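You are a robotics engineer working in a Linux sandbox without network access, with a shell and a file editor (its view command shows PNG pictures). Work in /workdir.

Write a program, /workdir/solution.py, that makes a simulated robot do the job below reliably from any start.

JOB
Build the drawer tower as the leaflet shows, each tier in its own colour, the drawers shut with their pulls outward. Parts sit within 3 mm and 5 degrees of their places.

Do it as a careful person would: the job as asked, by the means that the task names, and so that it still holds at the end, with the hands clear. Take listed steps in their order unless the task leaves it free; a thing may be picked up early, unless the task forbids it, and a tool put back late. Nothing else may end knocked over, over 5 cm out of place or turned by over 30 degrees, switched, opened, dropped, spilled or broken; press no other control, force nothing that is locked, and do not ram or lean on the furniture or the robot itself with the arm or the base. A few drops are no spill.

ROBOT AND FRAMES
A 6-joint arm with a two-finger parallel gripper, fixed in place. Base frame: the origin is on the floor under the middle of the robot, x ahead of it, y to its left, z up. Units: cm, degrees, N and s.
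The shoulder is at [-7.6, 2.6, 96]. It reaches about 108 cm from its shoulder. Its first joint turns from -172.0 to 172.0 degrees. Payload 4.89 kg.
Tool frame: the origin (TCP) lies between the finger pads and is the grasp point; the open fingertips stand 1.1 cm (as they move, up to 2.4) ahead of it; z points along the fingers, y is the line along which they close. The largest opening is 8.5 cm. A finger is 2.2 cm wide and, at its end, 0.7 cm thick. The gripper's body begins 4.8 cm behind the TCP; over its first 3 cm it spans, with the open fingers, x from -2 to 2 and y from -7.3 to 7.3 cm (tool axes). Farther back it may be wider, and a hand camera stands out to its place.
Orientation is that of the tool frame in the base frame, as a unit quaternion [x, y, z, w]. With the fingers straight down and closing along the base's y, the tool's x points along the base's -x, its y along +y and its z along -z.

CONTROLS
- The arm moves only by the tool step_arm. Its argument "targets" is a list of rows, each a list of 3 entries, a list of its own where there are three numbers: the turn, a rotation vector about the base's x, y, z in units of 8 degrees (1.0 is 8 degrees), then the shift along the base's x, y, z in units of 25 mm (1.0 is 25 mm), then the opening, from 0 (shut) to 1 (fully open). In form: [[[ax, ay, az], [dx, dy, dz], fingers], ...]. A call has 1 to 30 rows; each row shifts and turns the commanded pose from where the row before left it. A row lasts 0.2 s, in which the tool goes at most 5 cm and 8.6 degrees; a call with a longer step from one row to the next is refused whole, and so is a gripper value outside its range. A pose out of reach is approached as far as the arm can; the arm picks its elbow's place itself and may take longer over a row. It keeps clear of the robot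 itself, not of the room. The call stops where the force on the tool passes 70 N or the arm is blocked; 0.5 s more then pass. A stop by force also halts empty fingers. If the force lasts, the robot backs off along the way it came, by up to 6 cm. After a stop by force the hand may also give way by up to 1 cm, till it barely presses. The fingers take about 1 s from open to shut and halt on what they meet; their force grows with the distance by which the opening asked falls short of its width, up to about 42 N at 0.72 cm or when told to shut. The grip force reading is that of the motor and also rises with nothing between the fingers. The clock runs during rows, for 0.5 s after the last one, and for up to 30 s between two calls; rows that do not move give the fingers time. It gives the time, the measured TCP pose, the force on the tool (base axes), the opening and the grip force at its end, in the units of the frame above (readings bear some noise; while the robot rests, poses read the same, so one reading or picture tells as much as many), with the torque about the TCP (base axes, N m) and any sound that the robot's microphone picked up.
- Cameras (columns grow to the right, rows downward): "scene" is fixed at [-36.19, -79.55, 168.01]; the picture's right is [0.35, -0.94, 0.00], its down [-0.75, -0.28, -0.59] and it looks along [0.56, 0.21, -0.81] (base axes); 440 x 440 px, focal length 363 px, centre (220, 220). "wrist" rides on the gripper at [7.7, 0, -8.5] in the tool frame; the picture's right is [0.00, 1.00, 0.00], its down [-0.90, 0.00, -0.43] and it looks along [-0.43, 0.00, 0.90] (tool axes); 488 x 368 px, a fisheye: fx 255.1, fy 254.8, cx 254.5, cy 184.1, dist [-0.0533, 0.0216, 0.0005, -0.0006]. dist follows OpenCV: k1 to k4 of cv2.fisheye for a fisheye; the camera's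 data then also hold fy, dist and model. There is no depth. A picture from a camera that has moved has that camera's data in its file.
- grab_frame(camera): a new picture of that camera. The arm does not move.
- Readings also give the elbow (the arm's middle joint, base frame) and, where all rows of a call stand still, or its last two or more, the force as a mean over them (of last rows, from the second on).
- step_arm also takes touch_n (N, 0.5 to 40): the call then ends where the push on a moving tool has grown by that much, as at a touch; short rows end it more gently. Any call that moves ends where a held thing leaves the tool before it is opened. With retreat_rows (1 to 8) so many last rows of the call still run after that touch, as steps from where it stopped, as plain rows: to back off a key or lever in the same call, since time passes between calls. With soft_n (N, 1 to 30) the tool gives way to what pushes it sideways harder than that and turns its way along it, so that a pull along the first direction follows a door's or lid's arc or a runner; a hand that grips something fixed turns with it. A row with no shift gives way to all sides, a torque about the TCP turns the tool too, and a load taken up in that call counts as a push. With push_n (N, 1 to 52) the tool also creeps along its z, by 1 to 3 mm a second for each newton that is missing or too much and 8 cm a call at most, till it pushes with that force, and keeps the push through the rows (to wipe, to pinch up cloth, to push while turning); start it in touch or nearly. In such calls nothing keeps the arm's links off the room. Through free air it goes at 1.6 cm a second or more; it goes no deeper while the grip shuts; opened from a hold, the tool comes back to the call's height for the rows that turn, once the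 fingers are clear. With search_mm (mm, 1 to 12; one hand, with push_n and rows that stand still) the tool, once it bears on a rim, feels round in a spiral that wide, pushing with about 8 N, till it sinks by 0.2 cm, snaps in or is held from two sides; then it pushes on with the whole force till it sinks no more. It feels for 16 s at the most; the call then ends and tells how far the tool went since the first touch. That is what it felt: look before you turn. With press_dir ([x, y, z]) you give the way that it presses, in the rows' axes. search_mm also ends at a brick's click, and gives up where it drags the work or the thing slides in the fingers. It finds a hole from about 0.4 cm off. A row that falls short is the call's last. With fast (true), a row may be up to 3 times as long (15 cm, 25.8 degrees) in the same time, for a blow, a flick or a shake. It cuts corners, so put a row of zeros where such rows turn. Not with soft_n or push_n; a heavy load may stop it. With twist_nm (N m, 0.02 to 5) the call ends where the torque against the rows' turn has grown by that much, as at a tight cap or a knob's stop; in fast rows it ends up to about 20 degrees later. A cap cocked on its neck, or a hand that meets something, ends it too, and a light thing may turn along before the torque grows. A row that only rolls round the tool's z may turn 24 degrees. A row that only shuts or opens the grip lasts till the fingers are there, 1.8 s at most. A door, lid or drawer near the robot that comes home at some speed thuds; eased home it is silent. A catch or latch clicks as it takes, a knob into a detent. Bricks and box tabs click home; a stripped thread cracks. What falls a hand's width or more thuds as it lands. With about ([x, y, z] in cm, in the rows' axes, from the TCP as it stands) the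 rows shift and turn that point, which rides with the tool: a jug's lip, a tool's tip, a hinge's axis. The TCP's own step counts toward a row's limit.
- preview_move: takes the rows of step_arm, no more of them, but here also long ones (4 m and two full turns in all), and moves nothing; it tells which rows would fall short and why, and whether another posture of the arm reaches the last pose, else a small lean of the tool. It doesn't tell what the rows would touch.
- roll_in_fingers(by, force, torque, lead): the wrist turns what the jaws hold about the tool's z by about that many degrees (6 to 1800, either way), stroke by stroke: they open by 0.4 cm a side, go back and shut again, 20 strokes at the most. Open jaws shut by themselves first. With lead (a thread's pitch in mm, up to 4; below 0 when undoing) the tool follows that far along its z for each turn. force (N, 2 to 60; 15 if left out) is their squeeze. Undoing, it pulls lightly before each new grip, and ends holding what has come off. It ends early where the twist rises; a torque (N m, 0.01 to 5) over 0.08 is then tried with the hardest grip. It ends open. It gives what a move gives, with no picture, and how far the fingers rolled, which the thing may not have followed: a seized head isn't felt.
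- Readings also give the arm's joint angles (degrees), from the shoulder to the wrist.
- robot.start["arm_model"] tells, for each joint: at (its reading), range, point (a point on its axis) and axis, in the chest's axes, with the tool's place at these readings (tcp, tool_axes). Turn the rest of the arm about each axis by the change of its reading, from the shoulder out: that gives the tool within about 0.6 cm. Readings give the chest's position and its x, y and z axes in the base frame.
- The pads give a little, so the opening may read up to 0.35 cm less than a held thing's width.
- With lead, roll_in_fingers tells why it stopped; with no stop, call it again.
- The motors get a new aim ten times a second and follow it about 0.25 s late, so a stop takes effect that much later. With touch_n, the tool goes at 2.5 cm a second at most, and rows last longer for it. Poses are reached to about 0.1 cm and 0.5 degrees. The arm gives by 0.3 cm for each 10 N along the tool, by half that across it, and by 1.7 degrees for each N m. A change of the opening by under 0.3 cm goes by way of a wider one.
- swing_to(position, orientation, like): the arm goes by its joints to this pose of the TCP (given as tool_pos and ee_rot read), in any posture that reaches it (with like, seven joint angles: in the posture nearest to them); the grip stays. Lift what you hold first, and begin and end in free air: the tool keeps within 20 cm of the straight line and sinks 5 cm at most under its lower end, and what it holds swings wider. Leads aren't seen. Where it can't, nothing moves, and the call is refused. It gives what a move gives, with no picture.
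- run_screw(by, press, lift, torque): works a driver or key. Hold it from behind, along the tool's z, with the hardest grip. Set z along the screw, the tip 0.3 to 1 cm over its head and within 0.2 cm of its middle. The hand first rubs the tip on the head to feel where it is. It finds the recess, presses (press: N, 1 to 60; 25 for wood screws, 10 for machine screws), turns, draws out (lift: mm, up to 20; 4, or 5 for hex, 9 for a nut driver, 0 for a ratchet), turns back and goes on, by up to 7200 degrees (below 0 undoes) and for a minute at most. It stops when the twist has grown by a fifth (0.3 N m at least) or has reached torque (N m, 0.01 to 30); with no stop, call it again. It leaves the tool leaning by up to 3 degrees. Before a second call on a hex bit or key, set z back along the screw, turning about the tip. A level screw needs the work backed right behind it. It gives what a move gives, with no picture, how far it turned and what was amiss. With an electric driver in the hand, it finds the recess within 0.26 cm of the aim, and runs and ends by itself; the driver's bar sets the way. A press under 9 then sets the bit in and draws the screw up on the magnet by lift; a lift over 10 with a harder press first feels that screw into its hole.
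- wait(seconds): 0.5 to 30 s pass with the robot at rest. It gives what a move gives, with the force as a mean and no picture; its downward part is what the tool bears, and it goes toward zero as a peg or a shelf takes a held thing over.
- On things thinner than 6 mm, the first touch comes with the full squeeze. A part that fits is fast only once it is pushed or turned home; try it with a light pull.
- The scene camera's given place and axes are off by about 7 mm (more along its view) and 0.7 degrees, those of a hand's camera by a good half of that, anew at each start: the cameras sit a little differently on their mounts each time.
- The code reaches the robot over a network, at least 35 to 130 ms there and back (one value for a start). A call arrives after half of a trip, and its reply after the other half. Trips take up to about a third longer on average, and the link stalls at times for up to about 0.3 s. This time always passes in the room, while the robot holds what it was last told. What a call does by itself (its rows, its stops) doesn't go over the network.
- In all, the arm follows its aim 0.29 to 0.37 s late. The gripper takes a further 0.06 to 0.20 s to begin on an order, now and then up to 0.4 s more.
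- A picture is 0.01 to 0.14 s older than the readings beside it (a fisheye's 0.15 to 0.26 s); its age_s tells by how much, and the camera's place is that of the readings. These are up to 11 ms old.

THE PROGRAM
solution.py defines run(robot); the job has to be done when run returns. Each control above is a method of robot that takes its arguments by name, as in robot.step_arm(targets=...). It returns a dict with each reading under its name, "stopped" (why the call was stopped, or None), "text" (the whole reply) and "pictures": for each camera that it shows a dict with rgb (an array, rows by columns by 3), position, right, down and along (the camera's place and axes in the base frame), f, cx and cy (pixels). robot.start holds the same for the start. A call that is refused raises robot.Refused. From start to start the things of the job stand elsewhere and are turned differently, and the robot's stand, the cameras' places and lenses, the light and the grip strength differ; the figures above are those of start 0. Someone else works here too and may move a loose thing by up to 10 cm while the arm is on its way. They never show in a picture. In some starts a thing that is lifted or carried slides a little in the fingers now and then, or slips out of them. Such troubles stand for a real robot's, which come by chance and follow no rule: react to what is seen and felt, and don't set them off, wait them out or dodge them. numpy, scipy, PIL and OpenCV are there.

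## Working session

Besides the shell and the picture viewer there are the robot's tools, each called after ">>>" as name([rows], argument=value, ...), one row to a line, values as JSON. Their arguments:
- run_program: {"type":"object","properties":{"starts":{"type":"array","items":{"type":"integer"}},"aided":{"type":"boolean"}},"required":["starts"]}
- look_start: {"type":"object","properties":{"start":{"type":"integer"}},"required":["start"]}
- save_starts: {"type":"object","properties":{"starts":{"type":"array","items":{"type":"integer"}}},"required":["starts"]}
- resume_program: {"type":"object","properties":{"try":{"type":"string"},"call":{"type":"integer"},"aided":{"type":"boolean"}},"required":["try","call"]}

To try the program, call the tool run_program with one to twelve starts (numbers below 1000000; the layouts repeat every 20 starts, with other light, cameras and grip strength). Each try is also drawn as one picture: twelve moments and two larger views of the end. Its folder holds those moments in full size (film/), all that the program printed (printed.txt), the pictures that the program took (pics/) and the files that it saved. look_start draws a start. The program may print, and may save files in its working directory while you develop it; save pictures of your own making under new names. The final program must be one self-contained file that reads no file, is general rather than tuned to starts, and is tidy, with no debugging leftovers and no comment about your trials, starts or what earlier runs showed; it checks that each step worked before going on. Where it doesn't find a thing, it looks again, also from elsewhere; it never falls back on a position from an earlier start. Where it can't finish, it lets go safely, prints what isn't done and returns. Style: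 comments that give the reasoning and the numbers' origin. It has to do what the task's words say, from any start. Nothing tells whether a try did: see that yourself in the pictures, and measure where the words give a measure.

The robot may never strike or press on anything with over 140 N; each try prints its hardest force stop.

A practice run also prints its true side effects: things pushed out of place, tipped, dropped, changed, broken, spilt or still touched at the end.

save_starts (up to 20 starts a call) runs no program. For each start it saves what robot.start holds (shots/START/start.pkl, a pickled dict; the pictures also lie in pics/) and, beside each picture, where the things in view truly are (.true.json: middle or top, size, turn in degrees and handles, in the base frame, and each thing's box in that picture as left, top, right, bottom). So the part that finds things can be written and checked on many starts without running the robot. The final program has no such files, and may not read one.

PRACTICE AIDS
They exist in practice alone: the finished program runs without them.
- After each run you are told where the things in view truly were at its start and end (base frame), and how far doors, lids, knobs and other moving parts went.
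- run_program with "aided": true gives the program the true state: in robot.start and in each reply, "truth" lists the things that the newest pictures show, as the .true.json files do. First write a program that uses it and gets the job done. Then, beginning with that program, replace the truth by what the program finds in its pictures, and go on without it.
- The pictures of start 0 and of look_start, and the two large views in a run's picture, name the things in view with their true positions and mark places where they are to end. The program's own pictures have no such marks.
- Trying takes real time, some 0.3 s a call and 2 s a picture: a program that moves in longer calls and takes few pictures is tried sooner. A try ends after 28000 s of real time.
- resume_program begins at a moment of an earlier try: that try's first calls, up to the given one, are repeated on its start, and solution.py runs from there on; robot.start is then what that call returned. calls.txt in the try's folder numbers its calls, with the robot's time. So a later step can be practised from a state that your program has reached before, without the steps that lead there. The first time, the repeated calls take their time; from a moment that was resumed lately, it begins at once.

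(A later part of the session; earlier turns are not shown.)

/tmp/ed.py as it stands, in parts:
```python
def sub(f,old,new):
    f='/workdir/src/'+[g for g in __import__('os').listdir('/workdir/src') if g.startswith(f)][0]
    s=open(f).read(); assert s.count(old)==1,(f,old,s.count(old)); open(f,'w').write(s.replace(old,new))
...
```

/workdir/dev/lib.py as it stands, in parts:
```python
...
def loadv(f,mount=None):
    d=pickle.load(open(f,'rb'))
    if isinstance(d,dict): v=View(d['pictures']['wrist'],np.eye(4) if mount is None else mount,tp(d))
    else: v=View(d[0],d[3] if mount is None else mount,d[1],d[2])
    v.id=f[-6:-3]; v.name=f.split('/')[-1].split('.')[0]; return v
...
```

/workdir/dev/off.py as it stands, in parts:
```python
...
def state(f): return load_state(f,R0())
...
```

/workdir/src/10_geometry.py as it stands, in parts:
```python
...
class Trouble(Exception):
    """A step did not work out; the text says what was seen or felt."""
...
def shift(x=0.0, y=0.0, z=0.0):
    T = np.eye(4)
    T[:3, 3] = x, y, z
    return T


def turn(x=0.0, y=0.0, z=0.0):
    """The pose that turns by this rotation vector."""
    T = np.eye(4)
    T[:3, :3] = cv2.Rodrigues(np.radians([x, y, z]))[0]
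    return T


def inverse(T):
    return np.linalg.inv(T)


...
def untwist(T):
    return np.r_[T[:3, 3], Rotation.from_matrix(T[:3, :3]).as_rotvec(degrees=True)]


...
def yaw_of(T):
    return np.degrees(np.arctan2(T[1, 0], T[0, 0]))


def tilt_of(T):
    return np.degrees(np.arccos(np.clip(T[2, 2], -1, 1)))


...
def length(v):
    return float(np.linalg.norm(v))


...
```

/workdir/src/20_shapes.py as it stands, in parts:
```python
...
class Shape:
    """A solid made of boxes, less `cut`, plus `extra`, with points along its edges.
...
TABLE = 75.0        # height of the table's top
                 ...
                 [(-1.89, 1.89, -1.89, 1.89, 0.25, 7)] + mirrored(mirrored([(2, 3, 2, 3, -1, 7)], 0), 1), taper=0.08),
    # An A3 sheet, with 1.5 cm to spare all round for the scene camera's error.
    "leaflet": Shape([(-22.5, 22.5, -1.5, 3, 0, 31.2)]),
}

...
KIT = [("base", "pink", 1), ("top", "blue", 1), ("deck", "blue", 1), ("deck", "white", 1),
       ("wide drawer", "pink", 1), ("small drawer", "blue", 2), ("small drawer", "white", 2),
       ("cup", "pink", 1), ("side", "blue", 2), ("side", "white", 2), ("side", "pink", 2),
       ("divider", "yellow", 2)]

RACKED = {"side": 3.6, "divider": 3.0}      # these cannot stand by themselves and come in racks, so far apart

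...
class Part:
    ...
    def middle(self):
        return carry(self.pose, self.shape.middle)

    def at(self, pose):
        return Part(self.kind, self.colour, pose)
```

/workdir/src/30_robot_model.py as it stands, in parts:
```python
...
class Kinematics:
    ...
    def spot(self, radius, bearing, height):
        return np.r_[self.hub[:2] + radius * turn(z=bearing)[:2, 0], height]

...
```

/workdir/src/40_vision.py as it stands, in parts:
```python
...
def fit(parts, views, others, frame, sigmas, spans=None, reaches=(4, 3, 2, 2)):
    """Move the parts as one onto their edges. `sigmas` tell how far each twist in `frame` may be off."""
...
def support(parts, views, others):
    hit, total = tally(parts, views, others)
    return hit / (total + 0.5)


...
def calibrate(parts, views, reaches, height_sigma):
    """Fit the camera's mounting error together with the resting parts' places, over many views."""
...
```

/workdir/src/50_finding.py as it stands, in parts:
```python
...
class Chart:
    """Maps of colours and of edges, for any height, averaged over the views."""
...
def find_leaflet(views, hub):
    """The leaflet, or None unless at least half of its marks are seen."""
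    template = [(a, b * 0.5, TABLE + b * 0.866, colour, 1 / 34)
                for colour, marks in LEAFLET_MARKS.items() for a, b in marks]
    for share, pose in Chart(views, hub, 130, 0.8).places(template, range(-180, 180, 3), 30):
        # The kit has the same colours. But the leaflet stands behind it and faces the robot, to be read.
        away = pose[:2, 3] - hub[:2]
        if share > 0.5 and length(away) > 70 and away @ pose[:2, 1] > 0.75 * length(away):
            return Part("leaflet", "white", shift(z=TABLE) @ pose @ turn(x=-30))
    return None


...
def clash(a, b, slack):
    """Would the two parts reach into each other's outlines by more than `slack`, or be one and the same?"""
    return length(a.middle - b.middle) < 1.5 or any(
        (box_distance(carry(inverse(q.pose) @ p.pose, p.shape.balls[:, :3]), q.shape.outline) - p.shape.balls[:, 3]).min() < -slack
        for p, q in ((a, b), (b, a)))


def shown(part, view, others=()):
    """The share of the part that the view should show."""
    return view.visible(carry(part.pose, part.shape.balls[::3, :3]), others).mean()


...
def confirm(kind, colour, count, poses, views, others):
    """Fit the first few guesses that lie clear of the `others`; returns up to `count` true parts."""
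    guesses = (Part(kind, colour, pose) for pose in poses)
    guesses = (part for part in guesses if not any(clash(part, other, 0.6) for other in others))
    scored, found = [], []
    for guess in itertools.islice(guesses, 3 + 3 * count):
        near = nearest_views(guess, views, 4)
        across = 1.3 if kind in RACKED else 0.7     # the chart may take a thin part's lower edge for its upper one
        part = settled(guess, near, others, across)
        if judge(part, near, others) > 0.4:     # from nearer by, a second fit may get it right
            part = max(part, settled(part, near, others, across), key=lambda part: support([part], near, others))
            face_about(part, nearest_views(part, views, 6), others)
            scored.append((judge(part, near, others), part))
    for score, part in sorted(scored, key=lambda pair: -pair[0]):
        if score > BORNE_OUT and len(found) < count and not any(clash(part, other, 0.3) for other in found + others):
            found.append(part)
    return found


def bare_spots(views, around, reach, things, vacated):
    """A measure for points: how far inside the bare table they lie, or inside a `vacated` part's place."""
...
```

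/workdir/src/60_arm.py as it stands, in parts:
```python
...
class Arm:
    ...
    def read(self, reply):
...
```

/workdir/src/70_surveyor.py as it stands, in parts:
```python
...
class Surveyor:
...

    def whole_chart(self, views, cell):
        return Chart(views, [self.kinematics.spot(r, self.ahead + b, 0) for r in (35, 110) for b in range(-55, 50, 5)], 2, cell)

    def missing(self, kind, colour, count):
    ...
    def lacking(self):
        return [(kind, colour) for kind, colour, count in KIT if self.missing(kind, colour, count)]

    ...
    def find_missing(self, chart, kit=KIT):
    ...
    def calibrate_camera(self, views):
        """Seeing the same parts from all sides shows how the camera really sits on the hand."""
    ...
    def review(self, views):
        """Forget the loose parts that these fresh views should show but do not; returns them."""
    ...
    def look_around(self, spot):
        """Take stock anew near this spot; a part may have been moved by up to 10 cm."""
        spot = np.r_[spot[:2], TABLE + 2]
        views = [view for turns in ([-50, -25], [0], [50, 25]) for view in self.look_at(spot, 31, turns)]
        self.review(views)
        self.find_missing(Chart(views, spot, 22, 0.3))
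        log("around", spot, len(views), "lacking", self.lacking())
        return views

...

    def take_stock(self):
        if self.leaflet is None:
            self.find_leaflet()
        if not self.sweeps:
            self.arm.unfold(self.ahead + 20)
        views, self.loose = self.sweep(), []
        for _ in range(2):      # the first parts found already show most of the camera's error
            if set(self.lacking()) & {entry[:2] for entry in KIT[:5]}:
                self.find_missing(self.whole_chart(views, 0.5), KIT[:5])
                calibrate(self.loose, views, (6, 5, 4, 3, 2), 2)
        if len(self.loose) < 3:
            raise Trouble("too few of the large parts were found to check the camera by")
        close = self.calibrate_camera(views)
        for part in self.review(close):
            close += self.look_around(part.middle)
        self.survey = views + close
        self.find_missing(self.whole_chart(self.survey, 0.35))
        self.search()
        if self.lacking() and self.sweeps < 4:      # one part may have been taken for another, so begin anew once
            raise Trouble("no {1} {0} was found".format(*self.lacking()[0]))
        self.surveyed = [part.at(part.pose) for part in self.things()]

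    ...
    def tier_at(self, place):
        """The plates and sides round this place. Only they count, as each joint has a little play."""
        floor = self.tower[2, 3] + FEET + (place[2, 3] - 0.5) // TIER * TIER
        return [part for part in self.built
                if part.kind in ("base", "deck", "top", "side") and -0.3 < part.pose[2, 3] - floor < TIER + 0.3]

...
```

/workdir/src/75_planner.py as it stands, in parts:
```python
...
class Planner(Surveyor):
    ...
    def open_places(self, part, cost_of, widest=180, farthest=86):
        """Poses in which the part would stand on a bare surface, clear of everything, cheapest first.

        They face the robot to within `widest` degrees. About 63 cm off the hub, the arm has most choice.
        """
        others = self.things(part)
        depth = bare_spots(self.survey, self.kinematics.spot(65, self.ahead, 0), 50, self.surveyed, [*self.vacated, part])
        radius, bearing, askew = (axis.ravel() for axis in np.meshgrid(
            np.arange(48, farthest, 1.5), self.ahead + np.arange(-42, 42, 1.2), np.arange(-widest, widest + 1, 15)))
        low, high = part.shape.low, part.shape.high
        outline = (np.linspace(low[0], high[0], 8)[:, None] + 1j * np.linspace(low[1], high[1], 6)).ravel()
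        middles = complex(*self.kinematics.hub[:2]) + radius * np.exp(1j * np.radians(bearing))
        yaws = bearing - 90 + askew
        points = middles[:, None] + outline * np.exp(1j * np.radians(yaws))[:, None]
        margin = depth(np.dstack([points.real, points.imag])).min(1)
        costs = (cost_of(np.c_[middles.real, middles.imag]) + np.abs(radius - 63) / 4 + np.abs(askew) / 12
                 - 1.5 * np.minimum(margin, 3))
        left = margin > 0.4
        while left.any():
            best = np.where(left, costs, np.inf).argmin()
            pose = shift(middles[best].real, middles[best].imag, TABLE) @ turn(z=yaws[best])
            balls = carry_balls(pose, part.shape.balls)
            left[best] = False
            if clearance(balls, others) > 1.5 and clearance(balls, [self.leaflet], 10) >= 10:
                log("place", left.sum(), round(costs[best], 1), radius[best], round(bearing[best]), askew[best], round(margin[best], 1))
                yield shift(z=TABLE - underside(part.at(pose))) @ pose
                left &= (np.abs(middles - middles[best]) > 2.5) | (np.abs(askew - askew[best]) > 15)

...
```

```bash
cd /workdir; cat src/80_builder.py src/90_run.py
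```

```text
# ---------------------------------------------------------------------------
# Handling the parts.
# ---------------------------------------------------------------------------

class Builder(Planner):
    def pick(self, part, grip):
        arm = self.arm
        # A part that has been found at the same place again and again is there, even if it shows poorly from close by.
        expected, enough = part.pose, max(0.42, BORNE_OUT - 0.06 * len(self.failed))
        self.failed.append(grip)
        arm.set_fingers(max(grip.open, PEEP))
        self.go(self.hover_over(part, grip))
        if not self.refit(part, [self.look()], enough) or abs(between(expected, part.pose)[5]) > 10:
            raise Trouble(f"the {part} does not stand as it was last seen")
        self.reach_for(part, grip)
        self.close_on(part, grip)
        self.failed.clear()
        self.loose.remove(part)
        self.vacated.append(part.at(part.pose))
        if part.kind not in RACKED:
            self.measure_held(resting=True)
        arm.line(shift(z=LIFT[part.kind]) @ arm.aim, stride=1.0, rest=2)
        log("  lifted", arm.gap, arm.force, arm.reply["time"])
        self.measure_held()

    def reach_for(self, part, grip):
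        """From over the part, feel down until it is between the fingers."""
        arm, above = self.arm, shift(z=-2.5) @ self.hover_over(part, grip)
        arm.set_fingers(grip.open)
        arm.line(above, rest=1)
        arm.settle(above, within=0.07)
        way = between(arm.pose, part.pose @ grip.taking)[2]
        if not arm.line(shift(z=way) @ arm.aim, stride=0.5, rest=1, touch_n=5):
            arm.line(shift(z=5) @ arm.aim)
            raise Trouble(f"the fingers met something on their way down to the {part}")

    def close_on(self, part, grip, tipped=True):
        """The fingers centre the part and square it to themselves; in their own plane it stays as it was."""
        arm = self.arm
        off = untwist(inverse(arm.pose) @ part.pose @ (grip.taking if tipped else grip.tool))
        arm.set_fingers(0)
        arm.follow([], 2)
        log("  gripped", arm.gap, arm.reply["finger_force"], arm.force, off)
        if abs(arm.gap - grip.width) > min(0.4, grip.width / 2):
            arm.set_fingers(grip.open)
            raise Trouble(f"the fingers did not close on the {part}")
        self.in_hand = self.as_taken = twist(off * (1, 0, 1, 0, 1, 0)) @ inverse(grip.tool)
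        self.held, self.grip, arm.holding = part, grip, grip.width

    def release(self):
        arm, part = self.arm, self.held
        part.pose = arm.pose @ self.in_hand
        self.held = None
        arm.set_fingers(self.grip.width + LET_GO)
        arm.follow([], 1)
        return part

    def rise_from(self, part):
        """Straight up out of the part, to where it can be seen between the fingers."""
        arm = self.arm
        rise = between(arm.pose, self.hover_over(part, self.grip))[2] + 1
        arm.line(shift(z=min(rise, HEADROOM)) @ arm.aim, stride=1.0)
        arm.set_fingers(WIDEST if self.paths.room(arm.pose, WIDEST, self.things()) > 0.8 else arm.opening)
        arm.follow([], 1)
        return self.look()

    def lower(self, depth, force):
        """Down by up to this much. True if the push has grown by `force` before that."""
        return not self.arm.line(shift(z=-depth) @ self.arm.aim, stride=0.2 if depth < 2.5 else 0.35, touch_n=force)

    def set_down(self, goal):
        """Put the held part on the table or a tray, by feel."""
        self.go(shift(z=3) @ goal @ inverse(self.in_hand))
        self.measure_held()
        self.arm.line(shift(z=TRAY + 0.7) @ goal @ inverse(self.in_hand), stride=0.5, touch_n=4)
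        self.lower(TRAY + 1.5, 2.5)
        part = self.release()
        part.pose = levelled(part.at(shift(*part.pose[:3, 3]) @ turn(z=yaw_of(part.pose))))
        self.loose.append(part)
        if not self.refit(part, [self.rise_from(part)]):
            raise Trouble(f"the {part} does not stand where it was put")

    # --- From above ---

    def vantages(self, over, parts):
        """A held plate hides what is under it. These poses beside `over` leave most of the parts in view."""
        points = np.vstack([carry(part.pose, part.shape.points[::3]) for part in parts])

        def worth(tool):
            seen = self.held_view.imagined_from(tool).visible(points, [self.held.at(tool @ self.in_hand)])
            return seen.mean() - length(between(over, tool)) / 100
        return sorted((shift(x, y, 1) @ over for x, y in itertools.product(range(-12, 13, 3), repeat=2)), key=worth)[:-12:-1]

    def sight(self, place):
        """Bring the held part near its place and measure both in one picture, so that the camera's errors cancel."""
        kind = self.held.kind
        # A side would come within 1 mm of the back wall, so it keeps outboard while it is below its top.
        outboard = shift(0.6 * np.sign(place[0, 3]) if kind == "side" else 0)
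        over = shift(z=LEAD_IN[kind] + 1.5) @ self.datum(kind, place) @ outboard @ place @ inverse(self.in_hand)
        hovers = self.vantages(over, self.tier_at(place)[1:]) if kind in ("deck", "top") else []
        self.go(next((hover for hover in hovers if self.way_to(hover)), over))
        goal = self.datum(kind, place, [self.measure_held()]) @ place
        if kind in ("side", "deck", "top"):     # else they end at the back of their play, which adds up over six joints
            goal = shift(*-0.05 * self.tower[:3, 1]) @ goal
        if hovers:
            self.arm.line(shift(z=LEAD_IN[kind] + 3) @ goal @ inverse(self.in_hand), stride=2.0, rest=2)
            self.measure_held()
        return goal

    def square_up(self, goal):
        """Stand a side that has slid on its tabs, just beside their slots, and grip it anew."""
        arm, part, beside = self.arm, self.held, goal @ shift(0, 0.7, LEAD_IN["side"])
        arm.line(shift(z=0.7) @ beside @ inverse(self.in_hand), stride=0.3, rest=1, touch_n=3)
        if self.lower(1.8, 2.5):
            standing = untwist(inverse(beside) @ arm.pose @ self.in_hand)
            log("  stood", standing)
            part.pose = beside @ shift(y=standing[1])
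            arm.set_fingers(self.grip.width + 0.5)      # so little that it cannot fall over
            arm.line(part.pose @ self.grip.tool, stride=0.3, rest=2, touch_n=4)
            self.close_on(part, self.grip, tipped=False)
        arm.line(shift(z=0.6) @ arm.aim, stride=0.5, rest=2)
        self.measure_held()
        if self.slid:       # a slide that is only imagined would make it seem home when it stands on its tabs
            self.in_hand = self.as_taken

    def back_off(self, ready):
        """Up from what the held part has met, to see whether that has moved it in the fingers."""
        self.arm.line(shift(z=max(0, between(self.arm.pose, ready)[2]) + 0.7) @ self.arm.aim, stride=0.5, rest=2)
        self.measure_held()

    def feel_in(self, goal):
        """Lower the held part to this pose. If it meets something on the way, raise it again and say False."""
        arm, depth, home = self.arm, LEAD_IN[self.held.kind], goal @ inverse(self.in_hand)
        target = ready = shift(z=depth + 0.3) @ home
        for _ in range(3 * arm.line(ready, stride=0.5, rest=1, touch_n=4)):
            arm.settle(target)
            self.lower(between(home, arm.pose)[2] + 0.8, 4)
            log("  seat", untwist(inverse(goal) @ arm.pose @ self.in_hand), arm.gap)
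            if between(home, arm.pose)[2] < min(depth / 2, 1.2):
                return True
            # The joints lag unevenly as they start, so it may have strayed. It now barely presses and can be slid over.
            target = shift(z=between(ready, arm.pose)[2] + 0.03) @ ready
            if length(between(arm.pose, target)[:2]) < 0.06:
                break
        self.back_off(ready)
        return False

    def ease_in(self, goal):
        """The same for the wide drawer, which has only 1 mm to spare on each side.

        It dips its left edge between the sides and moves over to the left one, which leaves room for the right
        edge. It comes down 7 mm ahead of the back wall, and is slid back just above the floor.
        """
        arm = self.arm
        way = [goal @ shift(x, y, z) @ turn(y=roll) @ inverse(self.in_hand) for x, y, z, roll in (
            (0.13, -0.7, WALL + 0.7, -3), (0.13, -0.7, WALL, -3), (-0.17, -0.7, WALL, -3), (-0.17, -0.7, WALL - 0.7, 0),
            (0, -0.7, WALL - 1.2, 0), (0, -0.7, 0.6, 0), (0, 0, 0.6, 0))]
        for pose in way:
            if not arm.line(pose, stride=0.3, rest=1, touch_n=3):
                log("  seat", untwist(inverse(goal) @ arm.pose @ self.in_hand), arm.gap)
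                self.back_off(way[0])
                return False
            arm.settle(pose, 0.07, 0.1)
            log("  eased", untwist(inverse(goal) @ arm.pose @ self.in_hand), arm.force)
        self.lower(1.2, 3)
        log("  seat", untwist(inverse(goal) @ arm.pose @ self.in_hand), arm.gap)
        return True

    def insert(self, approach):
        """Put the held part into the pose that `approach` brings it over, and let go. The tabs' chamfers
        catch an error of 1.5 mm, so where it does not go in, places that far around are tried."""
        kind = self.held.kind
        for radius, angles in ((0.15, (90, 270, 0, 180)), (0.2, (45, 225, 135, 315)), (0.32, range(0, 360, 45))):
            goal = approach()
            for count, aside in enumerate([(0, 0), (0, 0), *(radius * turn(z=angle)[:2, 0] for angle in angles)]):
                if kind == "side" and (count == 2 or self.slid):
                    self.square_up(goal)
                if (self.ease_in if kind == "wide drawer" else self.feel_in)(goal @ shift(*aside)):
                    part = self.release()
                    part.pose = goal
                    return part
        raise Trouble(f"the {self.held} does not go in")

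    def seat(self, place):
        part = self.insert(lambda: self.sight(place))
        part.place = place
        self.built.append(part)
        view = self.rise_from(part)
        if part.kind == "divider":      # seen edge-on, it would look the same if it stood up at one end
            self.arm.line(shift(*-2 * place[0, 3] * self.tower[:3, 0]) @ self.arm.aim, rest=2)
            view = self.look()
        self.check_built(part, [view])

    def lay_down(self, goal):
        def approach():
            self.go(shift(z=LEAD_IN[self.held.kind] + 1.5) @ goal @ inverse(self.in_hand))
            self.measure_held()
            return goal

        if self.held.kind not in RACKED:
            return self.set_down(goal)
        self.loose.append(self.insert(approach))
        self.rise_from(self.loose[-1])

    # --- From the front ---

    def thread(self, goal, outward, out):
        """Push the held drawer on till it stands `out` or catches on the tower's front; returns how far it stands out.

        Its back passes the sides' front edges at 9.45 cm and the start of the deck's middle rib at 8.9 cm.
        Between these it is eased outward, away from the rib, as it can no longer catch on the side.
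        """
        arm, way = self.arm, goal[:3, 1]

        def push(by, stride):
            arm.line(shift(*way * by) @ arm.aim, stride, rest=1, touch_n=2.5)
            log("  slid", untwist(inverse(goal) @ arm.pose @ self.in_hand), arm.force, bool(arm.stopped))
            return -untwist(inverse(goal) @ arm.pose @ self.in_hand)[1]

        left = push(1.1, 0.15)
        for _ in range(4):
            if 8.55 < left < 9.35:
                arm.line(shift(*outward * 0.11 - way * max(0, 9.2 - left)) @ arm.aim, stride=0.15, rest=1)
                left = push(max(left, 9.2) - 8.3, 0.15)
        for _ in range(3):
            if BALANCED < left < 8.55:
                left = push(left - out, 0.4)
        return left

    def slide_in(self, place):
        """Put the held drawer most of the way into its opening, let go, and push it shut."""
        arm = self.arm
        out = self.left_out(self.grip, self.tower @ place, self.things()) or 3.8
        # Right before the tower the hand hides it, so it is measured from farther off.
        goal = self.datum("small drawer", place, self.face_tower(place[2, 3] + 2)) @ place
        way, outward = goal[:3, 1], goal[:3, 0] * np.sign(place[0, 3])
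        self.go(goal @ shift(0, -11, 0.25) @ inverse(self.in_hand))
        # It has about 1 mm to spare on each side, and 2 mm above and below when it is 0.24 cm up.
        for inward, up in ((0.05, 0.27), (0.17, 0.38), (0.05, 0.45), (0.1, 0.12), (-0.08, 0.3), (0.28, 0.3), (0.1, 0.6)):
            self.measure_held()
            ready = shift(*outward * -inward) @ goal @ shift(0, -10.3, up) @ inverse(self.in_hand)
            arm.line(ready, stride=0.5, rest=1)
            arm.settle(ready, upright=0.06)
            left = self.thread(goal, outward, out)
            if left < BALANCED:
                break
            arm.line(shift(*way * (left - 11)) @ arm.aim, stride=0.5, rest=2)
        else:
            raise Trouble(f"the {self.held} catches on the tower")
        arm.line(shift(z=-0.15) @ arm.aim)
        part = self.release()
        part.pose, part.place = goal @ shift(y=-left), place
        self.built.append(part)
        arm.line(shift(*way * -4.5) @ arm.aim, stride=1.0)
        self.shut(part)
        self.check_built(part, self.face_tower(place[2, 3] + 2))

    def shut(self, drawer):
        """Push on the drawer's pull with the shut fingers until it is home."""
        arm, goal, way = self.arm, self.tower @ drawer.place, self.tower[:3, 1]
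        out = -untwist(inverse(goal) @ drawer.pose)[1]
        # The front edge of the fingertips passes 0.4 cm under the pull, which ends 5.97 cm from the middle.
        home = goal @ shift(0, -5.97 + 0.1, 1.88) @ pointing(90, 20) @ shift(1.1, 0, -tip_ahead(0))
        before = shift(*way * -(out + 1.2)) @ home
        if length(between(arm.pose, before)[:3]) > 7:
            self.go(shift(*way * -3) @ before)
        arm.set_fingers(0)
        arm.line(before, stride=1.5, rest=1)
        arm.line(shift(*way * -0.6) @ home, stride=0.4, rest=1, touch_n=3)
        for _ in range(3):
            arm.line(shift(*way * (between(arm.pose, home)[:3] @ way)) @ arm.aim, stride=0.1, rest=1, touch_n=2)
            short = between(arm.pose, home)[:3] @ way
            log("  pushed", (arm.stopped or "")[:30], round(short, 2), arm.force)
            if short < 0.08:
                break
        drawer.pose = goal @ shift(y=-max(0, short))
        arm.line(shift(*way * -3) @ arm.aim, stride=1.0)

    # --- Checking ---

    def measure_error(self, part, views):
        """How far a built part is off its place (shift and turn), or None if it is not seen there.

        Edges of like colour are faint and easily mistaken, so its own place counts unless another is clearly better.
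        """
        goal, others = self.datum(part.kind, part.place, views) @ part.place, self.things(part)
        placed, astray = part.at(goal), part.at(part.pose)
        fit([placed], views, others, goal, (0.1, 0.15, 0.05, 0.2, 0.2, 0.6), reaches=(3, 2, 2))
        fit([astray], views, others, part.pose, (0.3, 0.3, 0.1, 1, 1, 2), (0.3, 0.6, 0, 0, 0, 1.5))
        trial = max(placed, astray, key=lambda trial: support([trial], views, others) + 0.08 * (trial is placed))
        error, score = untwist(inverse(goal) @ trial.pose), support([trial], views, others)
        log("  check", views[0].id, part, round(score, 2), error, "" if trial is placed else "ASTRAY %.2f" % support([placed], views, others))
        if score > 0.45 and "drawer" in part.kind:
            part.pose = goal @ twist(error * (1, 1, 0, 0, 0, 1))
        return error if score > 0.45 else None

    def check_built(self, part, views):
        """A part that two looks do not show in its place counts as loose again. Drawers may still stand out."""
        for second in (False, True):
            error = self.measure_error(part, self.face_tower(part.place[2, 3] + 2, 25) + views if second else views)
            if error is not None and (np.abs(error) < (0.3, 5 if "drawer" in part.kind else 0.3, 0.3, 4, 4, 4)).all():
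                return
        self.built.remove(part)
        if error is not None:
            part.pose = self.datum(part.kind, part.place) @ part.place @ twist(error)
            self.loose.append(part)
        raise Trouble(f"the {part} is not in its place")

    def inspect(self):
        """Work on the tower may have jarred a drawer, so see that all are shut."""
        for tier in range(3):
            drawers = [part for part in self.built if "drawer" in part.kind and abs(part.place[2, 3] - floor_of(tier)) < 1]
            for attempt in range(4):
                views = self.face_tower(floor_of(tier) + 2, (0, 25, -25, 0)[attempt])
                errors = [self.measure_error(part, views) for part in drawers]
                # Drawers are pushed to 1 mm, and within 3 mm they count as shut.
                ajar = [part for part, error in zip(drawers, errors) if error is None or error[1] < -0.2]
                if not ajar:
                    break
                for part in ajar:
                    self.shut(part)
            else:
                raise Trouble(f"the {ajar[0]} is not seen to be shut")

    def true_up(self):
        """Pushing the drawers in takes up the play of the six joints, all backward, by up to 3 mm in all.
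        So the fingers close on the top's rim where it ought to be, which draws it over the base again."""
        arm = self.arm
        base, top = (next(part for part in self.built if part.kind == kind) for kind in ("base", "top"))
        for last in (False, False, True):
            views = self.face_tower(floor_of(1) + 2)
            self.datum("deck", shift(z=floor_of(1)), views)
            seen = [part.at(part.pose) for part in (base, top)]
            for trial, part in zip(seen, (base, top)):
                fit([trial], views, self.things(part), trial.pose, (0.3, 0.3, 1e-3, 1e-3, 1e-3, 1), (0.35, 0.35, 0, 0, 0, 0), (3, 2, 2))
            lean = (inverse(seen[0].pose) @ seen[1].pose)[1, 3]
            log("  lean", views[0].id, untwist(inverse(seen[0].pose) @ seen[1].pose))
            grip = next((grip for grip in grips_for("top") if abs(grip.tool[1, 1]) > 0.9 and self.can_take(top, grip, self.things(top))), None)
            if last or abs(lean) < 0.12 or grip is None:
                return
            self.go(self.hover_over(top, grip))
            self.datum("cup", top.place @ shift(z=PLATE), [self.look()])
            self.reach_for(top.at(top.pose @ shift(y=-np.clip(lean, -0.25, 0.25))), grip)
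            arm.set_fingers(0)
            arm.follow([], 2)
            log("  trued", arm.gap, arm.force)
            arm.set_fingers(grip.open)
            arm.follow([], 1)
            arm.line(shift(z=5) @ arm.aim, stride=1.0)

    # --- The steps ---

    def site_base(self, base):
        for site in self.tower_sites(base):
            plan = self.plan([base], site, self.can_lower)
            if plan:
                self.pick(*plan[:2])
                self.set_down(site)
                self.loose.remove(base)
                base.place = STEPS[0][2]
                self.built.append(base)
                return
        drawers = sorted((part for part in self.loose if part.kind == "small drawer"),
                         key=lambda part: length(part.middle[:2] - self.workplace))
        if not any(self.restage([drawer]) for drawer in drawers):
            raise Trouble("there is no free place for the base")

    def restage(self, parts, goal=None):
        """Stand one of the parts in the open: out of the way, or turned so that one grip serves from there
        to the goal. False if there is no way to."""
        for spot in self.resting_places(parts[0]):
            if goal is None or self.plan([parts[0].at(spot)], goal, self.can_build, but=parts[:1]):
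                plan = self.plan(parts, spot, self.can_lower)
                if plan:
                    self.pick(*plan[:2])
                    self.lay_down(plan[2])
                    return True
        return False

    def add(self, kind, colour, place):
        parts = [part for part in self.loose if (part.kind, part.colour) == (kind, colour)]
        if not parts:
            raise Trouble(f"no {colour} {kind} was found")
        if kind == "base":
            return self.site_base(parts[0])
        goal = self.datum(kind, place) @ place
        plan = self.plan(parts, goal, self.can_build)
        # A grip that has failed twice is only tried again if there is no other way.
        if (plan is None or self.failed.count(plan[1]) >= 2) and self.restage(parts, goal):
            return
        if plan is None:
            raise Trouble(f"the {parts[0]} cannot be reached")
        part, grip, way = plan
        log("plan", part, round(grip.cost, 1), self.kinematics.joints(part.pose @ grip.taking), self.kinematics.joints(way @ grip.tool))
        self.pick(part, grip)
        (self.slide_in if kind == "small drawer" else self.seat)(place @ inverse(goal) @ way)

    # --- When something has gone wrong ---

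    def put_aside(self):
        """Put the held part back into its rack, or down in the open, so that it can be taken anew."""
        for spot in self.resting_places(self.held):
            way = self.way_round(self.held, self.grip, spot, self.can_lower, self.things())
            if way is not None:
                return self.lay_down(way)
        raise Trouble(f"there is nowhere to put the {self.held}")

    def recover(self):
        """Empty the hand and find out anew how things stand."""
        arm, spot = self.arm, self.arm.pose[:3, 3]
        if self.held and not arm.holding:
            self.held = None
            arm.set_fingers(self.grip.width + LET_GO)
        if self.paths.room(arm.pose, arm.gap, self.things(), self.load(), arm.joints) < 1:
            arm.line(shift(z=4) @ arm.pose, stride=0.5, touch_n=8)
        if self.held:
            self.put_aside()
        if len(self.built) > 1:
            place = STEPS[min(len(self.built), len(STEPS) - 1)][2]
            views = self.face_tower(place[2, 3], 25) + self.face_tower(place[2, 3], -25)
            self.measure_built(self.tier_at(place), self.built, views)
        if len(self.built) == 1:    # someone may have moved the bare base
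            base = self.built[0]
            if not self.refit(base, self.look_at(base.middle, 26, [0, 30, -30])):
                self.vacated.append(self.built.pop())
                self.look_around(base.middle)
        self.look_around(spot)
        self.search()

    def persist(self, action, mend):
        """Carry out the action; after trouble, mend things and try again."""
        for attempt in range(TRIES):
            try:
                if attempt:
                    mend()
                return action()
            except (Trouble, self.robot.Refused) as trouble:
                print(f"Trouble: {trouble}.")
                log("TROUBLE", trouble, "call", self.robot.n, self.arm.reply["time"])
                note(self, "t%02d%d.st" % (len(self.built), attempt))
        raise Trouble(f"{TRIES} tries in a row failed")

    def build(self):
        if not self.surveyed:
            self.persist(self.take_stock, lambda: None)
        for _ in range(3 * len(STEPS)):     # a part may have to be stood aside first
            if len(self.built) == len(STEPS):
                note(self, "s18.st")
                self.persist(self.inspect, lambda: None)
                return self.persist(self.true_up, lambda: None)
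            log("STEP", len(self.built), STEPS[len(self.built)][:2], self.arm.reply["time"], "call", self.robot.n)
            note(self, "s%02d.st" % len(self.built))
            self.persist(lambda: self.add(*STEPS[len(self.built)]), self.recover)
        raise Trouble("the work does not get on")

    def withdraw(self):
        """Lay down what is still held, and take the hand away."""
        arm = self.arm
        if arm.holding:
            spot = next(self.resting_places(self.held), None)
            if spot is not None:
                self.go(shift(*(spot - arm.pose @ self.in_hand)[:2, 3]) @ arm.pose)
            self.lower(arm.pose[2, 3] - TABLE, 3)
            self.release()
            arm.line(shift(z=8) @ arm.aim, stride=1.0)
        self.held = None
        if self.leaflet:
            self.go(shift(*self.kinematics.spot(48, self.ahead, 108)) @ pointing(self.ahead))


TRIES = 7


def run(robot):
    builder = Builder(robot)
    try:
        builder.build()
        print("The tower is built and its drawers are shut.")
    except Exception as trouble:    # whatever has gone wrong, the hand must still let go safely
        undone = [f"{colour} {kind}" for kind, colour, _ in STEPS[len(builder.built):]]
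        print(f"Stopped: {trouble}. Not done: {', '.join(undone) or 'shutting the drawers'}.")
    try:
        builder.withdraw()
    except (Trouble, robot.Refused) as trouble:
        print(f"The hand could not be taken away: {trouble}.")
```

```bash
cd /workdir; cat dev/ed.py dev/hook.py dev/lib.py dev/off.py dev/sim.py; cat /tmp/x.py; cat build.sh res.sh; ls dev; ls runs | tail -15
```

```text
def sub(f,old,new):
    f='/workdir/src/'+[g for g in __import__('os').listdir('/workdir/src') if g.startswith(f)][0]
    s=open(f).read(); assert s.count(old)==1,(f,old,s.count(old)); open(f,'w').write(s.replace(old,new))
def span(f,a,b,new):
    f='/workdir/src/'+[g for g in __import__('os').listdir('/workdir/src') if g.startswith(f)][0]
    s=open(f).read(); i=s.index(a); j=s.index(b,i) if b else len(s); open(f,'w').write(s[:i]+new+s[j:])


import pickle, os, time as _time
np.set_printoptions(precision=2,suppress=True,linewidth=170)
_look=Builder.look; _n=[0]
def _l(self):
    v=_look(self); _n[0]+=1
    pickle.dump((v.lens,v.tool,self.arm.gap,self.arm.mount.copy(),[(p.kind,p.colour,p.pose) for p in self.things()+([self.held] if self.held else [])],self.robot.__dict__.get('truth'),self.held is not None and (self.grip.width,self.grip.tool)),open('v%03d.pk'%_n[0],'wb')); v.id=_n[0]
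    return v
Builder.look=_l
class Counted:
    def __init__(s,r,n=0): s.r=r; s.n=n; s.start=r.start; s.Refused=r.Refused
    def __getattr__(s,k):
        f=getattr(s.r,k)
        def g(**a):
            s.n+=1; r=f(**a)
            if k=='grab_frame': s.truth=r.get('truth')
            return r
        return g
class _P(pickle.Pickler):
    def persistent_id(s,o):
        if isinstance(o,Counted): return 'robot'
        if isinstance(o,Shape): return [k for k,v in SHAPES.items() if v is o][0]
        if isinstance(o,type) and o.__name__ in globals() and globals()[o.__name__] is o: return 'class '+o.__name__
        if isinstance(o,np.ndarray) and o.dtype==np.float32 and o.ndim==3: return 'image'
def save_state(b,name):
    _P(open(name,'wb')).dump((b,_n[0],b.robot.n))
def load_state(name,robot):
    r=Counted(robot)
    class U(pickle.Unpickler):
        def persistent_load(s,k):
            return r if k=='robot' else None if k=='image' else globals()[k[6:]] if k.startswith('class ') else SHAPES[k]
    b,_n[0],r.n=U(open(name,'rb')).load()
    for v in b.survey: v.image=View(v.lens,v.mount).image
    b.failed=[]
    b.__dict__.pop('views',None); b.__dict__.setdefault('sweeps',1); b.__dict__.setdefault('slid',False); b.__dict__.setdefault('grip',None); b.__dict__.setdefault('failed',[]); b.__dict__.setdefault('as_taken',b.in_hand)
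    return b
def note(b,name): save_state(b,name)
RESUME=None
_run=run
def run(robot):
    global Builder
    if RESUME:
        b=load_state(RESUME,robot); real=Builder
        def once(r):
            global Builder
            Builder=real
            if os.path.basename(RESUME)[0]=='t':
                try: b.recover()
                except Trouble as t: print('recover:',t); log('TROUBLE in recover',t)
            return b
        Builder=once; _run(b.robot)
    else: _run(Counted(robot))
import os; os.environ['OMP_NUM_THREADS']='1'; os.environ['OPENBLAS_NUM_THREADS']='1'
import pickle,glob,json,time,sys
for _f in sorted(glob.glob('/workdir/src/*.py')): exec(compile(open(_f).read(),_f,'exec'))
np.set_printoptions(precision=2,suppress=True,linewidth=170)
def tp(r):
    T=shift(*r['tool_pos']); T[:3,:3]=Rotation.from_quat(r['ee_rot']).as_matrix(); return T
def loadv(f,mount=None):
    d=pickle.load(open(f,'rb'))
    if isinstance(d,dict): v=View(d['pictures']['wrist'],np.eye(4) if mount is None else mount,tp(d))
    else: v=View(d[0],d[3] if mount is None else mount,d[1],d[2])
    v.id=f[-6:-3]; v.name=f.split('/')[-1].split('.')[0]; return v
def ray(v,u,w):
    c=v.lens; K=np.array([[c['f'],0,c['cx']],[0,c['fy'],c['cy']],[0,0,1]])
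    x=cv2.fisheye.undistortPoints(np.array([[[u,w]]],float),K,np.array(c['dist']))[0,0]; r=v.camera[:3,:3]@[x[0],x[1],1]; return v.camera[:3,3],r/length(r)
def tri(rs):
    A=sum(np.eye(3)-np.outer(r,r) for o,r in rs); b=sum((np.eye(3)-np.outer(r,r))@o for o,r in rs); return np.linalg.solve(A,b)
def overlay(v,parts,sc=2,others=(),hand=False):
    im=cv2.resize(v.lens['rgb'][...,::-1],None,fx=sc,fy=sc,interpolation=cv2.INTER_CUBIC)
    for p in parts:
        e=Edges(v,[p],[q for q in [*parts,*others] if q is not p])
        if e.count:
            way,w=e.residuals(2)
            for u,ww in zip(e.uv,w/e.weight.clip(.01)): cv2.circle(im,tuple(np.round(((u+.5)*sc-.5)*16).astype(int)),12,(0,255,0) if ww>.5 else (0,200,255),-1,cv2.LINE_AA,4)
    if hand:
        for lo,hi in v.hand-[[[-.12],[.12]]]:
            uv,ok=v.project(carry(v.tool,np.array(list(itertools.product(*zip(lo,hi))))))
            cv2.polylines(im,[cv2.convexHull((uv*sc).astype(np.int32))],True,(0,0,255),1)
    cv2.putText(im,getattr(v,'name',''),(3,14),0,.5,(0,255,255),1)
    return im
def grid(ims,cols,out='/workdir/v/a.png'):
    ims=list(ims)
    while len(ims)%cols: ims.append(np.zeros_like(ims[0]))
    cv2.imwrite(out,np.vstack([np.hstack(ims[i:i+cols]) for i in range(0,len(ims),cols)]))
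# offline access to saved states
exec(open('/workdir/dev/lib.py').read())
exec(open('/workdir/dev/hook.py').read().replace('Builder.look=_l',''))
def log(*a): print(*a)
class R0:
    start=None; Refused=Exception
def state(f): return load_state(f,R0())
def topmap(b,cell=.25,z=TABLE):
    k=b.kinematics; mid=k.polar(b.leaflet.middle)[1]
    ch=Chart(b.survey,k.spot(70,mid,0),55,cell)
    size=ch.xy.shape[:2]; pts=np.c_[ch.xy.reshape(-1,2),np.full(np.prod(size),z)]
    tot=np.zeros(size+(3,)); W=np.zeros(size)
    for v,free in zip(ch.views,ch.free):
        uv,ins=v.project(pts); uv=uv.reshape(*size,2).astype(np.float32); seen=ins.reshape(size)*cv2.remap(free,uv,None,cv2.INTER_NEAREST)
        r=pts-v.camera[:3,3]; w=seen*(30*r[:,2]/(r**2).sum(1)).reshape(size)**8
        tot+=w[...,None]*v.colours(uv); W+=w
    im=(tot/(W[...,None]+1e-12)*255).clip(0,255).astype(np.uint8)[...,::-1].copy()
    def px(p): return tuple(np.round((np.asarray(p)[:2]-ch.xy[0,0])/cell).astype(int)[::-1].tolist())
    return im,px,ch
def outline(im,px,p,col):
    c=carry(p.pose,p.shape.corners); cv2.polylines(im,[cv2.convexHull(np.array([px(q) for q in c]))],True,col,1)
# offline dry run of the job's planning: a teleporting robot, perfect perception
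exec(open('/workdir/dev/off.py').read())
VERB='-v' in sys.argv
def log(*a):
    if VERB or a[0] in('TROUBLE',): print(*a)
def note(*a): pass
class Fake:
    Refused=ZeroDivisionError
    def __init__(s,b): s.b=b; s.n=0; s.t=0; s.pose=b.arm.pose.copy(); s.gap=b.arm.gap; s.worst=[]; s.grab=None
    def step_arm(s,targets,touch_n=None,**k):
        b=s.b; s.n+=1; stop=None
        for r,d,g in targets:
            assert length(d)*2.5<=5 and length(r)*8<=8.6,(r,d)
            new=nudged(s.pose,np.r_[np.array(d)*2.5,np.array(r)*8])
            if touch_n and b.held is not None and s.floor is not None and (new@b.in_hand)[2,3]<s.floor-.02:
                stop='touched as much as was asked'; break
            q=b.kinematics.joints(new)
            if q is None: print('  UNREACHABLE row',new[:3,3],b.arm.joints,sys._getframe(2).f_code.co_name,sys._getframe(3).f_code.co_name)
            else: s.q=q
            s.pose=new; s.t+=max(.2,length(d)*2.5/2.5 if touch_n else 0)
            s.gap=g*WIDEST if g>0 or s.grab is None else s.grab
            rm=b.paths.room(new,max(s.gap,0),[p for p in b.things() if p is not s.target],None,s.q,0.3)
            if rm<0.05: s.worst.append((round(rm,2),len(b.built),sys._getframe(2).f_code.co_name,sys._getframe(3).f_code.co_name))
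        s.t+=.7
        return {'stopped':stop,'text':'','time':s.t,'tool_pos':s.pose[:3,3]-b.arm.offset,'ee_rot':Rotation.from_matrix(s.pose[:3,:3]).as_quat(),'finger_gap':s.gap,'finger_force':0,'force':[0,0,0],'joint angles':np.insert(s.q,2,0)}
class V: id=0
class Dry(Builder):
    def look(s):
        if s.held is not None: s.held.pose=s.arm.pose@s.in_hand
        return V()
    def refit(s,p,v,e=0): return True
    def measure_held(s,resting=0): s.held_view=s.survey[0]; return s.look()
    def measure_built(s,*a): pass
    def measure_error(s,p,v): return np.zeros(6)
    def pick(s,p,g):
        s.robot.grab=g.width; s.robot.target=p; s.robot.floor=None; s.picks.append(round(g.cost,1)); super().pick(p,g); s.robot.grab=g.width
    def set_down(s,goal):
        s.robot.floor=goal[2,3]; s.picks[-1]=(s.picks[-1],); super().set_down(goal); s.robot.floor=None
    def feel_in(s,goal):
        s.robot.floor=goal[2,3]; r=super().feel_in(goal); s.robot.floor=None; return r
    def shut(s,d): s.robot.grab=None; s.robot.target=d; super().shut(d)
    def true_up(s):
        top=s.built[12]; g=next((g for g in grips_for('top') if abs(g.tool[1,1])>.9 and s.can_take(top,g,s.things(top))),None); s.picks.append('true %s'%(g and g.cost))
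        if g: s.go(s.hover_over(top,g))
    def recover(s): raise Trouble('no recovery offline')
TRIES=1
def dry(n,prep=None):
    t0=time.time(); b=state('st2/%d.st'%n); b.kinematics.limits[2,0]=10; b.__class__=Dry; b.picks=[]
    b.robot=b.arm.robot=r=Fake(b); r.floor=r.target=None; r.q=b.arm.joints; b.arm.aim=b.arm.pose
    if prep: prep(b)
    try: b.build(); b.withdraw(); res='ok'
    except Trouble as t: res='FAILED at %d'%len(b.built)
    site=(np.round(b.kinematics.polar(b.tower[:3,3]))-[0,round(b.ahead)],round(wrap(yaw_of(b.tower)+90-b.kinematics.polar(b.tower[:3,3])[1]))) if b.built else None
    print(n,res,site,'robot s',round(r.t),'cpu',round(time.time()-t0),str(b.picks).replace('np.float64',''),sorted(set(r.worst))[:3],flush=True)
    im,px,ch=topmap(b)
    for p in b.vacated: outline(im,px,p,(0,255,0))
    for p in b.built[:1]+b.built[13:14]: outline(im,px,p,(0,0,255))
    cv2.putText(im,str(n),(3,24),0,.9,(0,255,255),2); cv2.imwrite('/tmp/f%d.png'%n,im)
    return b
if __name__=='__main__':
    for n in [int(a) for a in sys.argv[1:] if a[0]!='-']: dry(n)
# survey offline on saved views of 1109 and 1030
exec(open('/workdir/dev/off.py').read())
for run in sys.argv[1:]:
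    b=state('runs/%s/s00.st'%run); b.arm.mount[:]=np.eye(4)
    vs=[loadv('runs/%s/v%03d.pk'%(run,i),b.arm.mount) for i in range(1,14)]
    views,close=vs[:8],vs[8:]; b.loose=[]
    for _ in range(2):
        if set(b.lacking()) & {e[:2] for e in KIT[:5]}:
            b.find_missing(b.whole_chart(views,.5),KIT[:5]); calibrate(b.loose,views,(6,5,4,3,2),2)
    print([(str(p),p.middle.round(1).tolist(),round(judge(p,nearest_views(p,views,4),b.things(p)),2)) for p in b.loose])
    it=iter(close); b.look_at=lambda *a: [next(it)]
    b.calibrate_camera(views); print([round(underside(p),2) for p in b.loose])
#!/bin/sh
# ./build.sh [dev files]: practice builds append development hooks
cd /workdir && cat src/*.py "$@" > solution.py && python -m py_compile solution.py
#!/bin/sh
# ./res.sh RUN_startN STATE(s05|t050) [dev file]: build for resuming; prints the call number
cd /workdir; d=runs/$1
sed "s#^RESUME=None#RESUME='/workdir/$d/$2.st'#" dev/hook.py > /tmp/r.py; ./build.sh /tmp/r.py $3
python - <<X
exec(open('/workdir/dev/off.py').read()); print('$d call',state('$d/$2.st').robot.n)
X
base.py
chk.py
creep.py
creep2.py
cupfit.py
cupfit2.py
dims.py
dims2.py
e1.py
e10.py
e11.py
e12.py
e13.py
e2.py
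e3.py
e4.py
e40.py
e41.py
e5.py
e6.py
e7.py
e8.py
e9.py
ed.py
edgewise.py
fit0.pk
fit1.pk
fit2.py
fit3.py
fitdims.py
gap.py
hook.py
insp.py
lev.py
lib.py
mont.py
off.py
ov.py
rect.py
refind.py
sim.py
sum.py
t1.py
t10.py
t11.py
t12.py
t13.py
t14.py
t15.py
t16.py
t17.py
t18.py
t19.py
t2.py
t20.py
t21.py
t22.py
t23.py
t24.py
t25.py
t26.py
t3.py
t30.py
t31.py
t32.py
t33.py
t34.py
t35.py
t36.py
t4.py
t40.py
t5.py
t6.py
t7.py
t8.py
t9.py
046_start1109
046_start1110
046_start1111
047_start1102
047_start1109
047_start1112
047_start1113
047_start1114
047_start1115
047_start1116
047_start1117
047_start1118
047_start1119
047_start1120
047_start1121
```

```bash
cd /workdir; cat > /tmp/e1.py <<'EOF'
exec(open('/workdir/dev/ed.py').read())
# A: phantoms
sub('50','''    guesses = (part for part in guesses if not any(clash(part, other, 0.6) for other in others))
''','''    # What little shows of a place that is mostly hidden would fit almost anything.
    guesses = (part for part in guesses if not any(clash(part, other, 0.6) for other in others)
               and any(shown(part, view, others) > 0.35 for view in views))
''')
sub('70','''    def whole_chart(self, views, cell):
        return Chart(views, [self.kinematics.spot(r, self.ahead + b, 0) for r in (35, 110) for b in range(-55, 50, 5)], 2, cell)
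''','''    def chart(self, views, spots, margin, cell):
        """The leaflet and the tower have the kit's colours too, so they are left out."""
        return Chart(views, spots, margin, cell, [self.leaflet, *(part for part in self.built if part.kind in PLATES)])

    def whole_chart(self, views, cell):
        return self.chart(views, [self.kinematics.spot(r, self.ahead + b, 0) for r in (35, 110) for b in range(-55, 50, 5)], 2, cell)
''')
sub('70','self.find_missing(Chart(views, spot, 22, 0.3))','self.find_missing(self.chart(views, spot, 22, 0.3))')
sub('20','''RACKED = {''','''PLATES = ("base", "deck", "top")
RACKED = {''')
sub('70','''if part.kind in ("base", "deck", "top", "side") and''','''if part.kind in (*PLATES, "side") and''')
sub('80','''        if plan is None:
            raise Trouble(f"the {parts[0]} cannot be reached")
''','''        if plan is None:        # it may have been mistaken, so it has to be found anew
            self.loose.remove(parts[0])
            self.look_around(parts[0].middle)
            raise Trouble(f"the {parts[0]} cannot be reached")
''')
# B: leaflet
sub('20','''    # An A3 sheet, with 1.5 cm to spare all round for the scene camera's error.
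    "leaflet": Shape([(-22.5, 22.5, -1.5, 3, 0, 31.2)]),
''','''    # The leaflet is an A3 sheet with a stand behind it. Room is spared for the scene camera's or hand camera's error.
    "sheet": Shape([(-21, 21, 0, 0.3, 0, 29.7)]),
    "leaflet from afar": Shape([(-22.5, 22.5, -1.5, 3, 0, 31.2)]),
    "leaflet": Shape([(-21.6, 21.6, -0.4, 3, 0, 30.3)]),
''')
sub('50','Part("leaflet", "white", shift(z=TABLE)','Part("leaflet from afar", "white", shift(z=TABLE)')
sub('70','''    def take_stock(self):
''','''    def measure_leaflet(self, views):
        """The scene camera places it to about 3 cm. That is too coarse, as a part may be put right beside it."""
        sheet = Part("sheet", "white", self.leaflet.pose)
        foot = shift(*sheet.pose[:3, 3]) @ turn(z=yaw_of(sheet.pose))
        fit([sheet], views, self.loose, foot, (3, 3, 1e-3, 1e-3, 1e-3, 4), (4, 4, 0, 0, 0, 4))
        log("leaflet", round(support([sheet], views, self.loose), 2), untwist(inverse(foot) @ sheet.pose @ turn(x=30)))
        if support([sheet], views, self.loose) > 0.75:
            self.leaflet = Part("leaflet", "white", sheet.pose)

    def take_stock(self):
''')
sub('70','''        close = self.calibrate_camera(views)
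''','''        close = self.calibrate_camera(views)
        self.measure_leaflet(views + close)
''')
# D
sub('75','''        depth = bare_spots(self.survey, self.kinematics.spot(65, self.ahead, 0), 50, self.surveyed, [*self.vacated, part])
''','''        # Only the places in which the parts came are known to be level.
        vacated = [old for old in [*self.vacated, part] if any(length(old.middle - first.middle) < 1 for first in self.surveyed)]
        depth = bare_spots(self.survey, self.kinematics.spot(65, self.ahead, 0), 50, self.surveyed, vacated)
''')
EOF
python /tmp/e1.py; cat > dev/surv.py <<'EOF'
# whole survey offline on saved views
exec(open('/workdir/dev/off.py').read())
for run in sys.argv[1:]:
    t0=time.time()
    b=state('runs/%s/s00.st'%run); old=[p.at(p.pose) for p in b.loose]; b.arm.mount[:]=np.eye(4); b.leaflet=Part('leaflet from afar','white',b.leaflet.pose)
    vs=[loadv('runs/%s/v%03d.pk'%(run,i),b.arm.mount) for i in range(1,14)]
    views,close=vs[:8],vs[8:]; b.loose=[]; b.vacated=[]
    log=lambda *a: print(*a) if a[0]=='leaflet' else None
    for _ in range(2):
        if set(b.lacking()) & {e[:2] for e in KIT[:5]}:
            b.find_missing(b.whole_chart(views,.5),KIT[:5]); calibrate(b.loose,views,(6,5,4,3,2),2)
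    it=iter(close); b.look_at=lambda *a: [next(it)]
    b.calibrate_camera(views); b.measure_leaflet(vs); b.review(close); b.find_missing(b.whole_chart(vs,.35))
    print(run,'lacking',b.lacking(),'differs',[(str(p),p.middle.round(1).tolist(),round(tilt_of(p.pose),1)) for p in b.loose if min(length(p.middle-q.middle) for q in old if str(q)==str(p))>.3 or tilt_of(p.pose)>.5],round(time.time()-t0),flush=True)
EOF
(python dev/surv.py 047_start1115 047_start1118 047_start1113 047_start1112 > /tmp/a.txt 2>&1 &) ; python dev/surv.py 047_start1120 047_start1117 047_start1109 047_start1114 2>&1; sleep 20; cat /tmp/a.txt
```

```text
leaflet 0.92 [-0.14 -0.63  0.    0.   -0.    0.3 ]
047_start1120 lacking [] differs [] 28
leaflet 0.95 [ 0.55 -0.16  0.    0.   -0.    0.16]
047_start1117 lacking [] differs [] 27
leaflet 0.91 [ 0.28 -1.94  0.    0.    0.   -1.84]
047_start1109 lacking [] differs [] 26
leaflet 0.92 [-2.04 -1.22  0.    0.    0.    1.24]
047_start1114 lacking [] differs [] 26
leaflet 0.93 [ 0.16 -2.1   0.    0.   -0.   -1.03]
047_start1115 lacking [] differs [('white deck', [56.9, -31.0, 78.2], np.float64(0.0))] 28
leaflet 0.96 [-1.06  3.61  0.    0.   -0.   -1.98]
047_start1118 lacking [] differs [] 29
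leaflet 0.91 [-1.61 -2.11  0.    0.   -0.   -0.09]
047_start1113 lacking [] differs [] 31
leaflet 0.97 [-0.99  1.78  0.    0.   -0.   -1.66]
047_start1112 lacking [] differs [] 25
```

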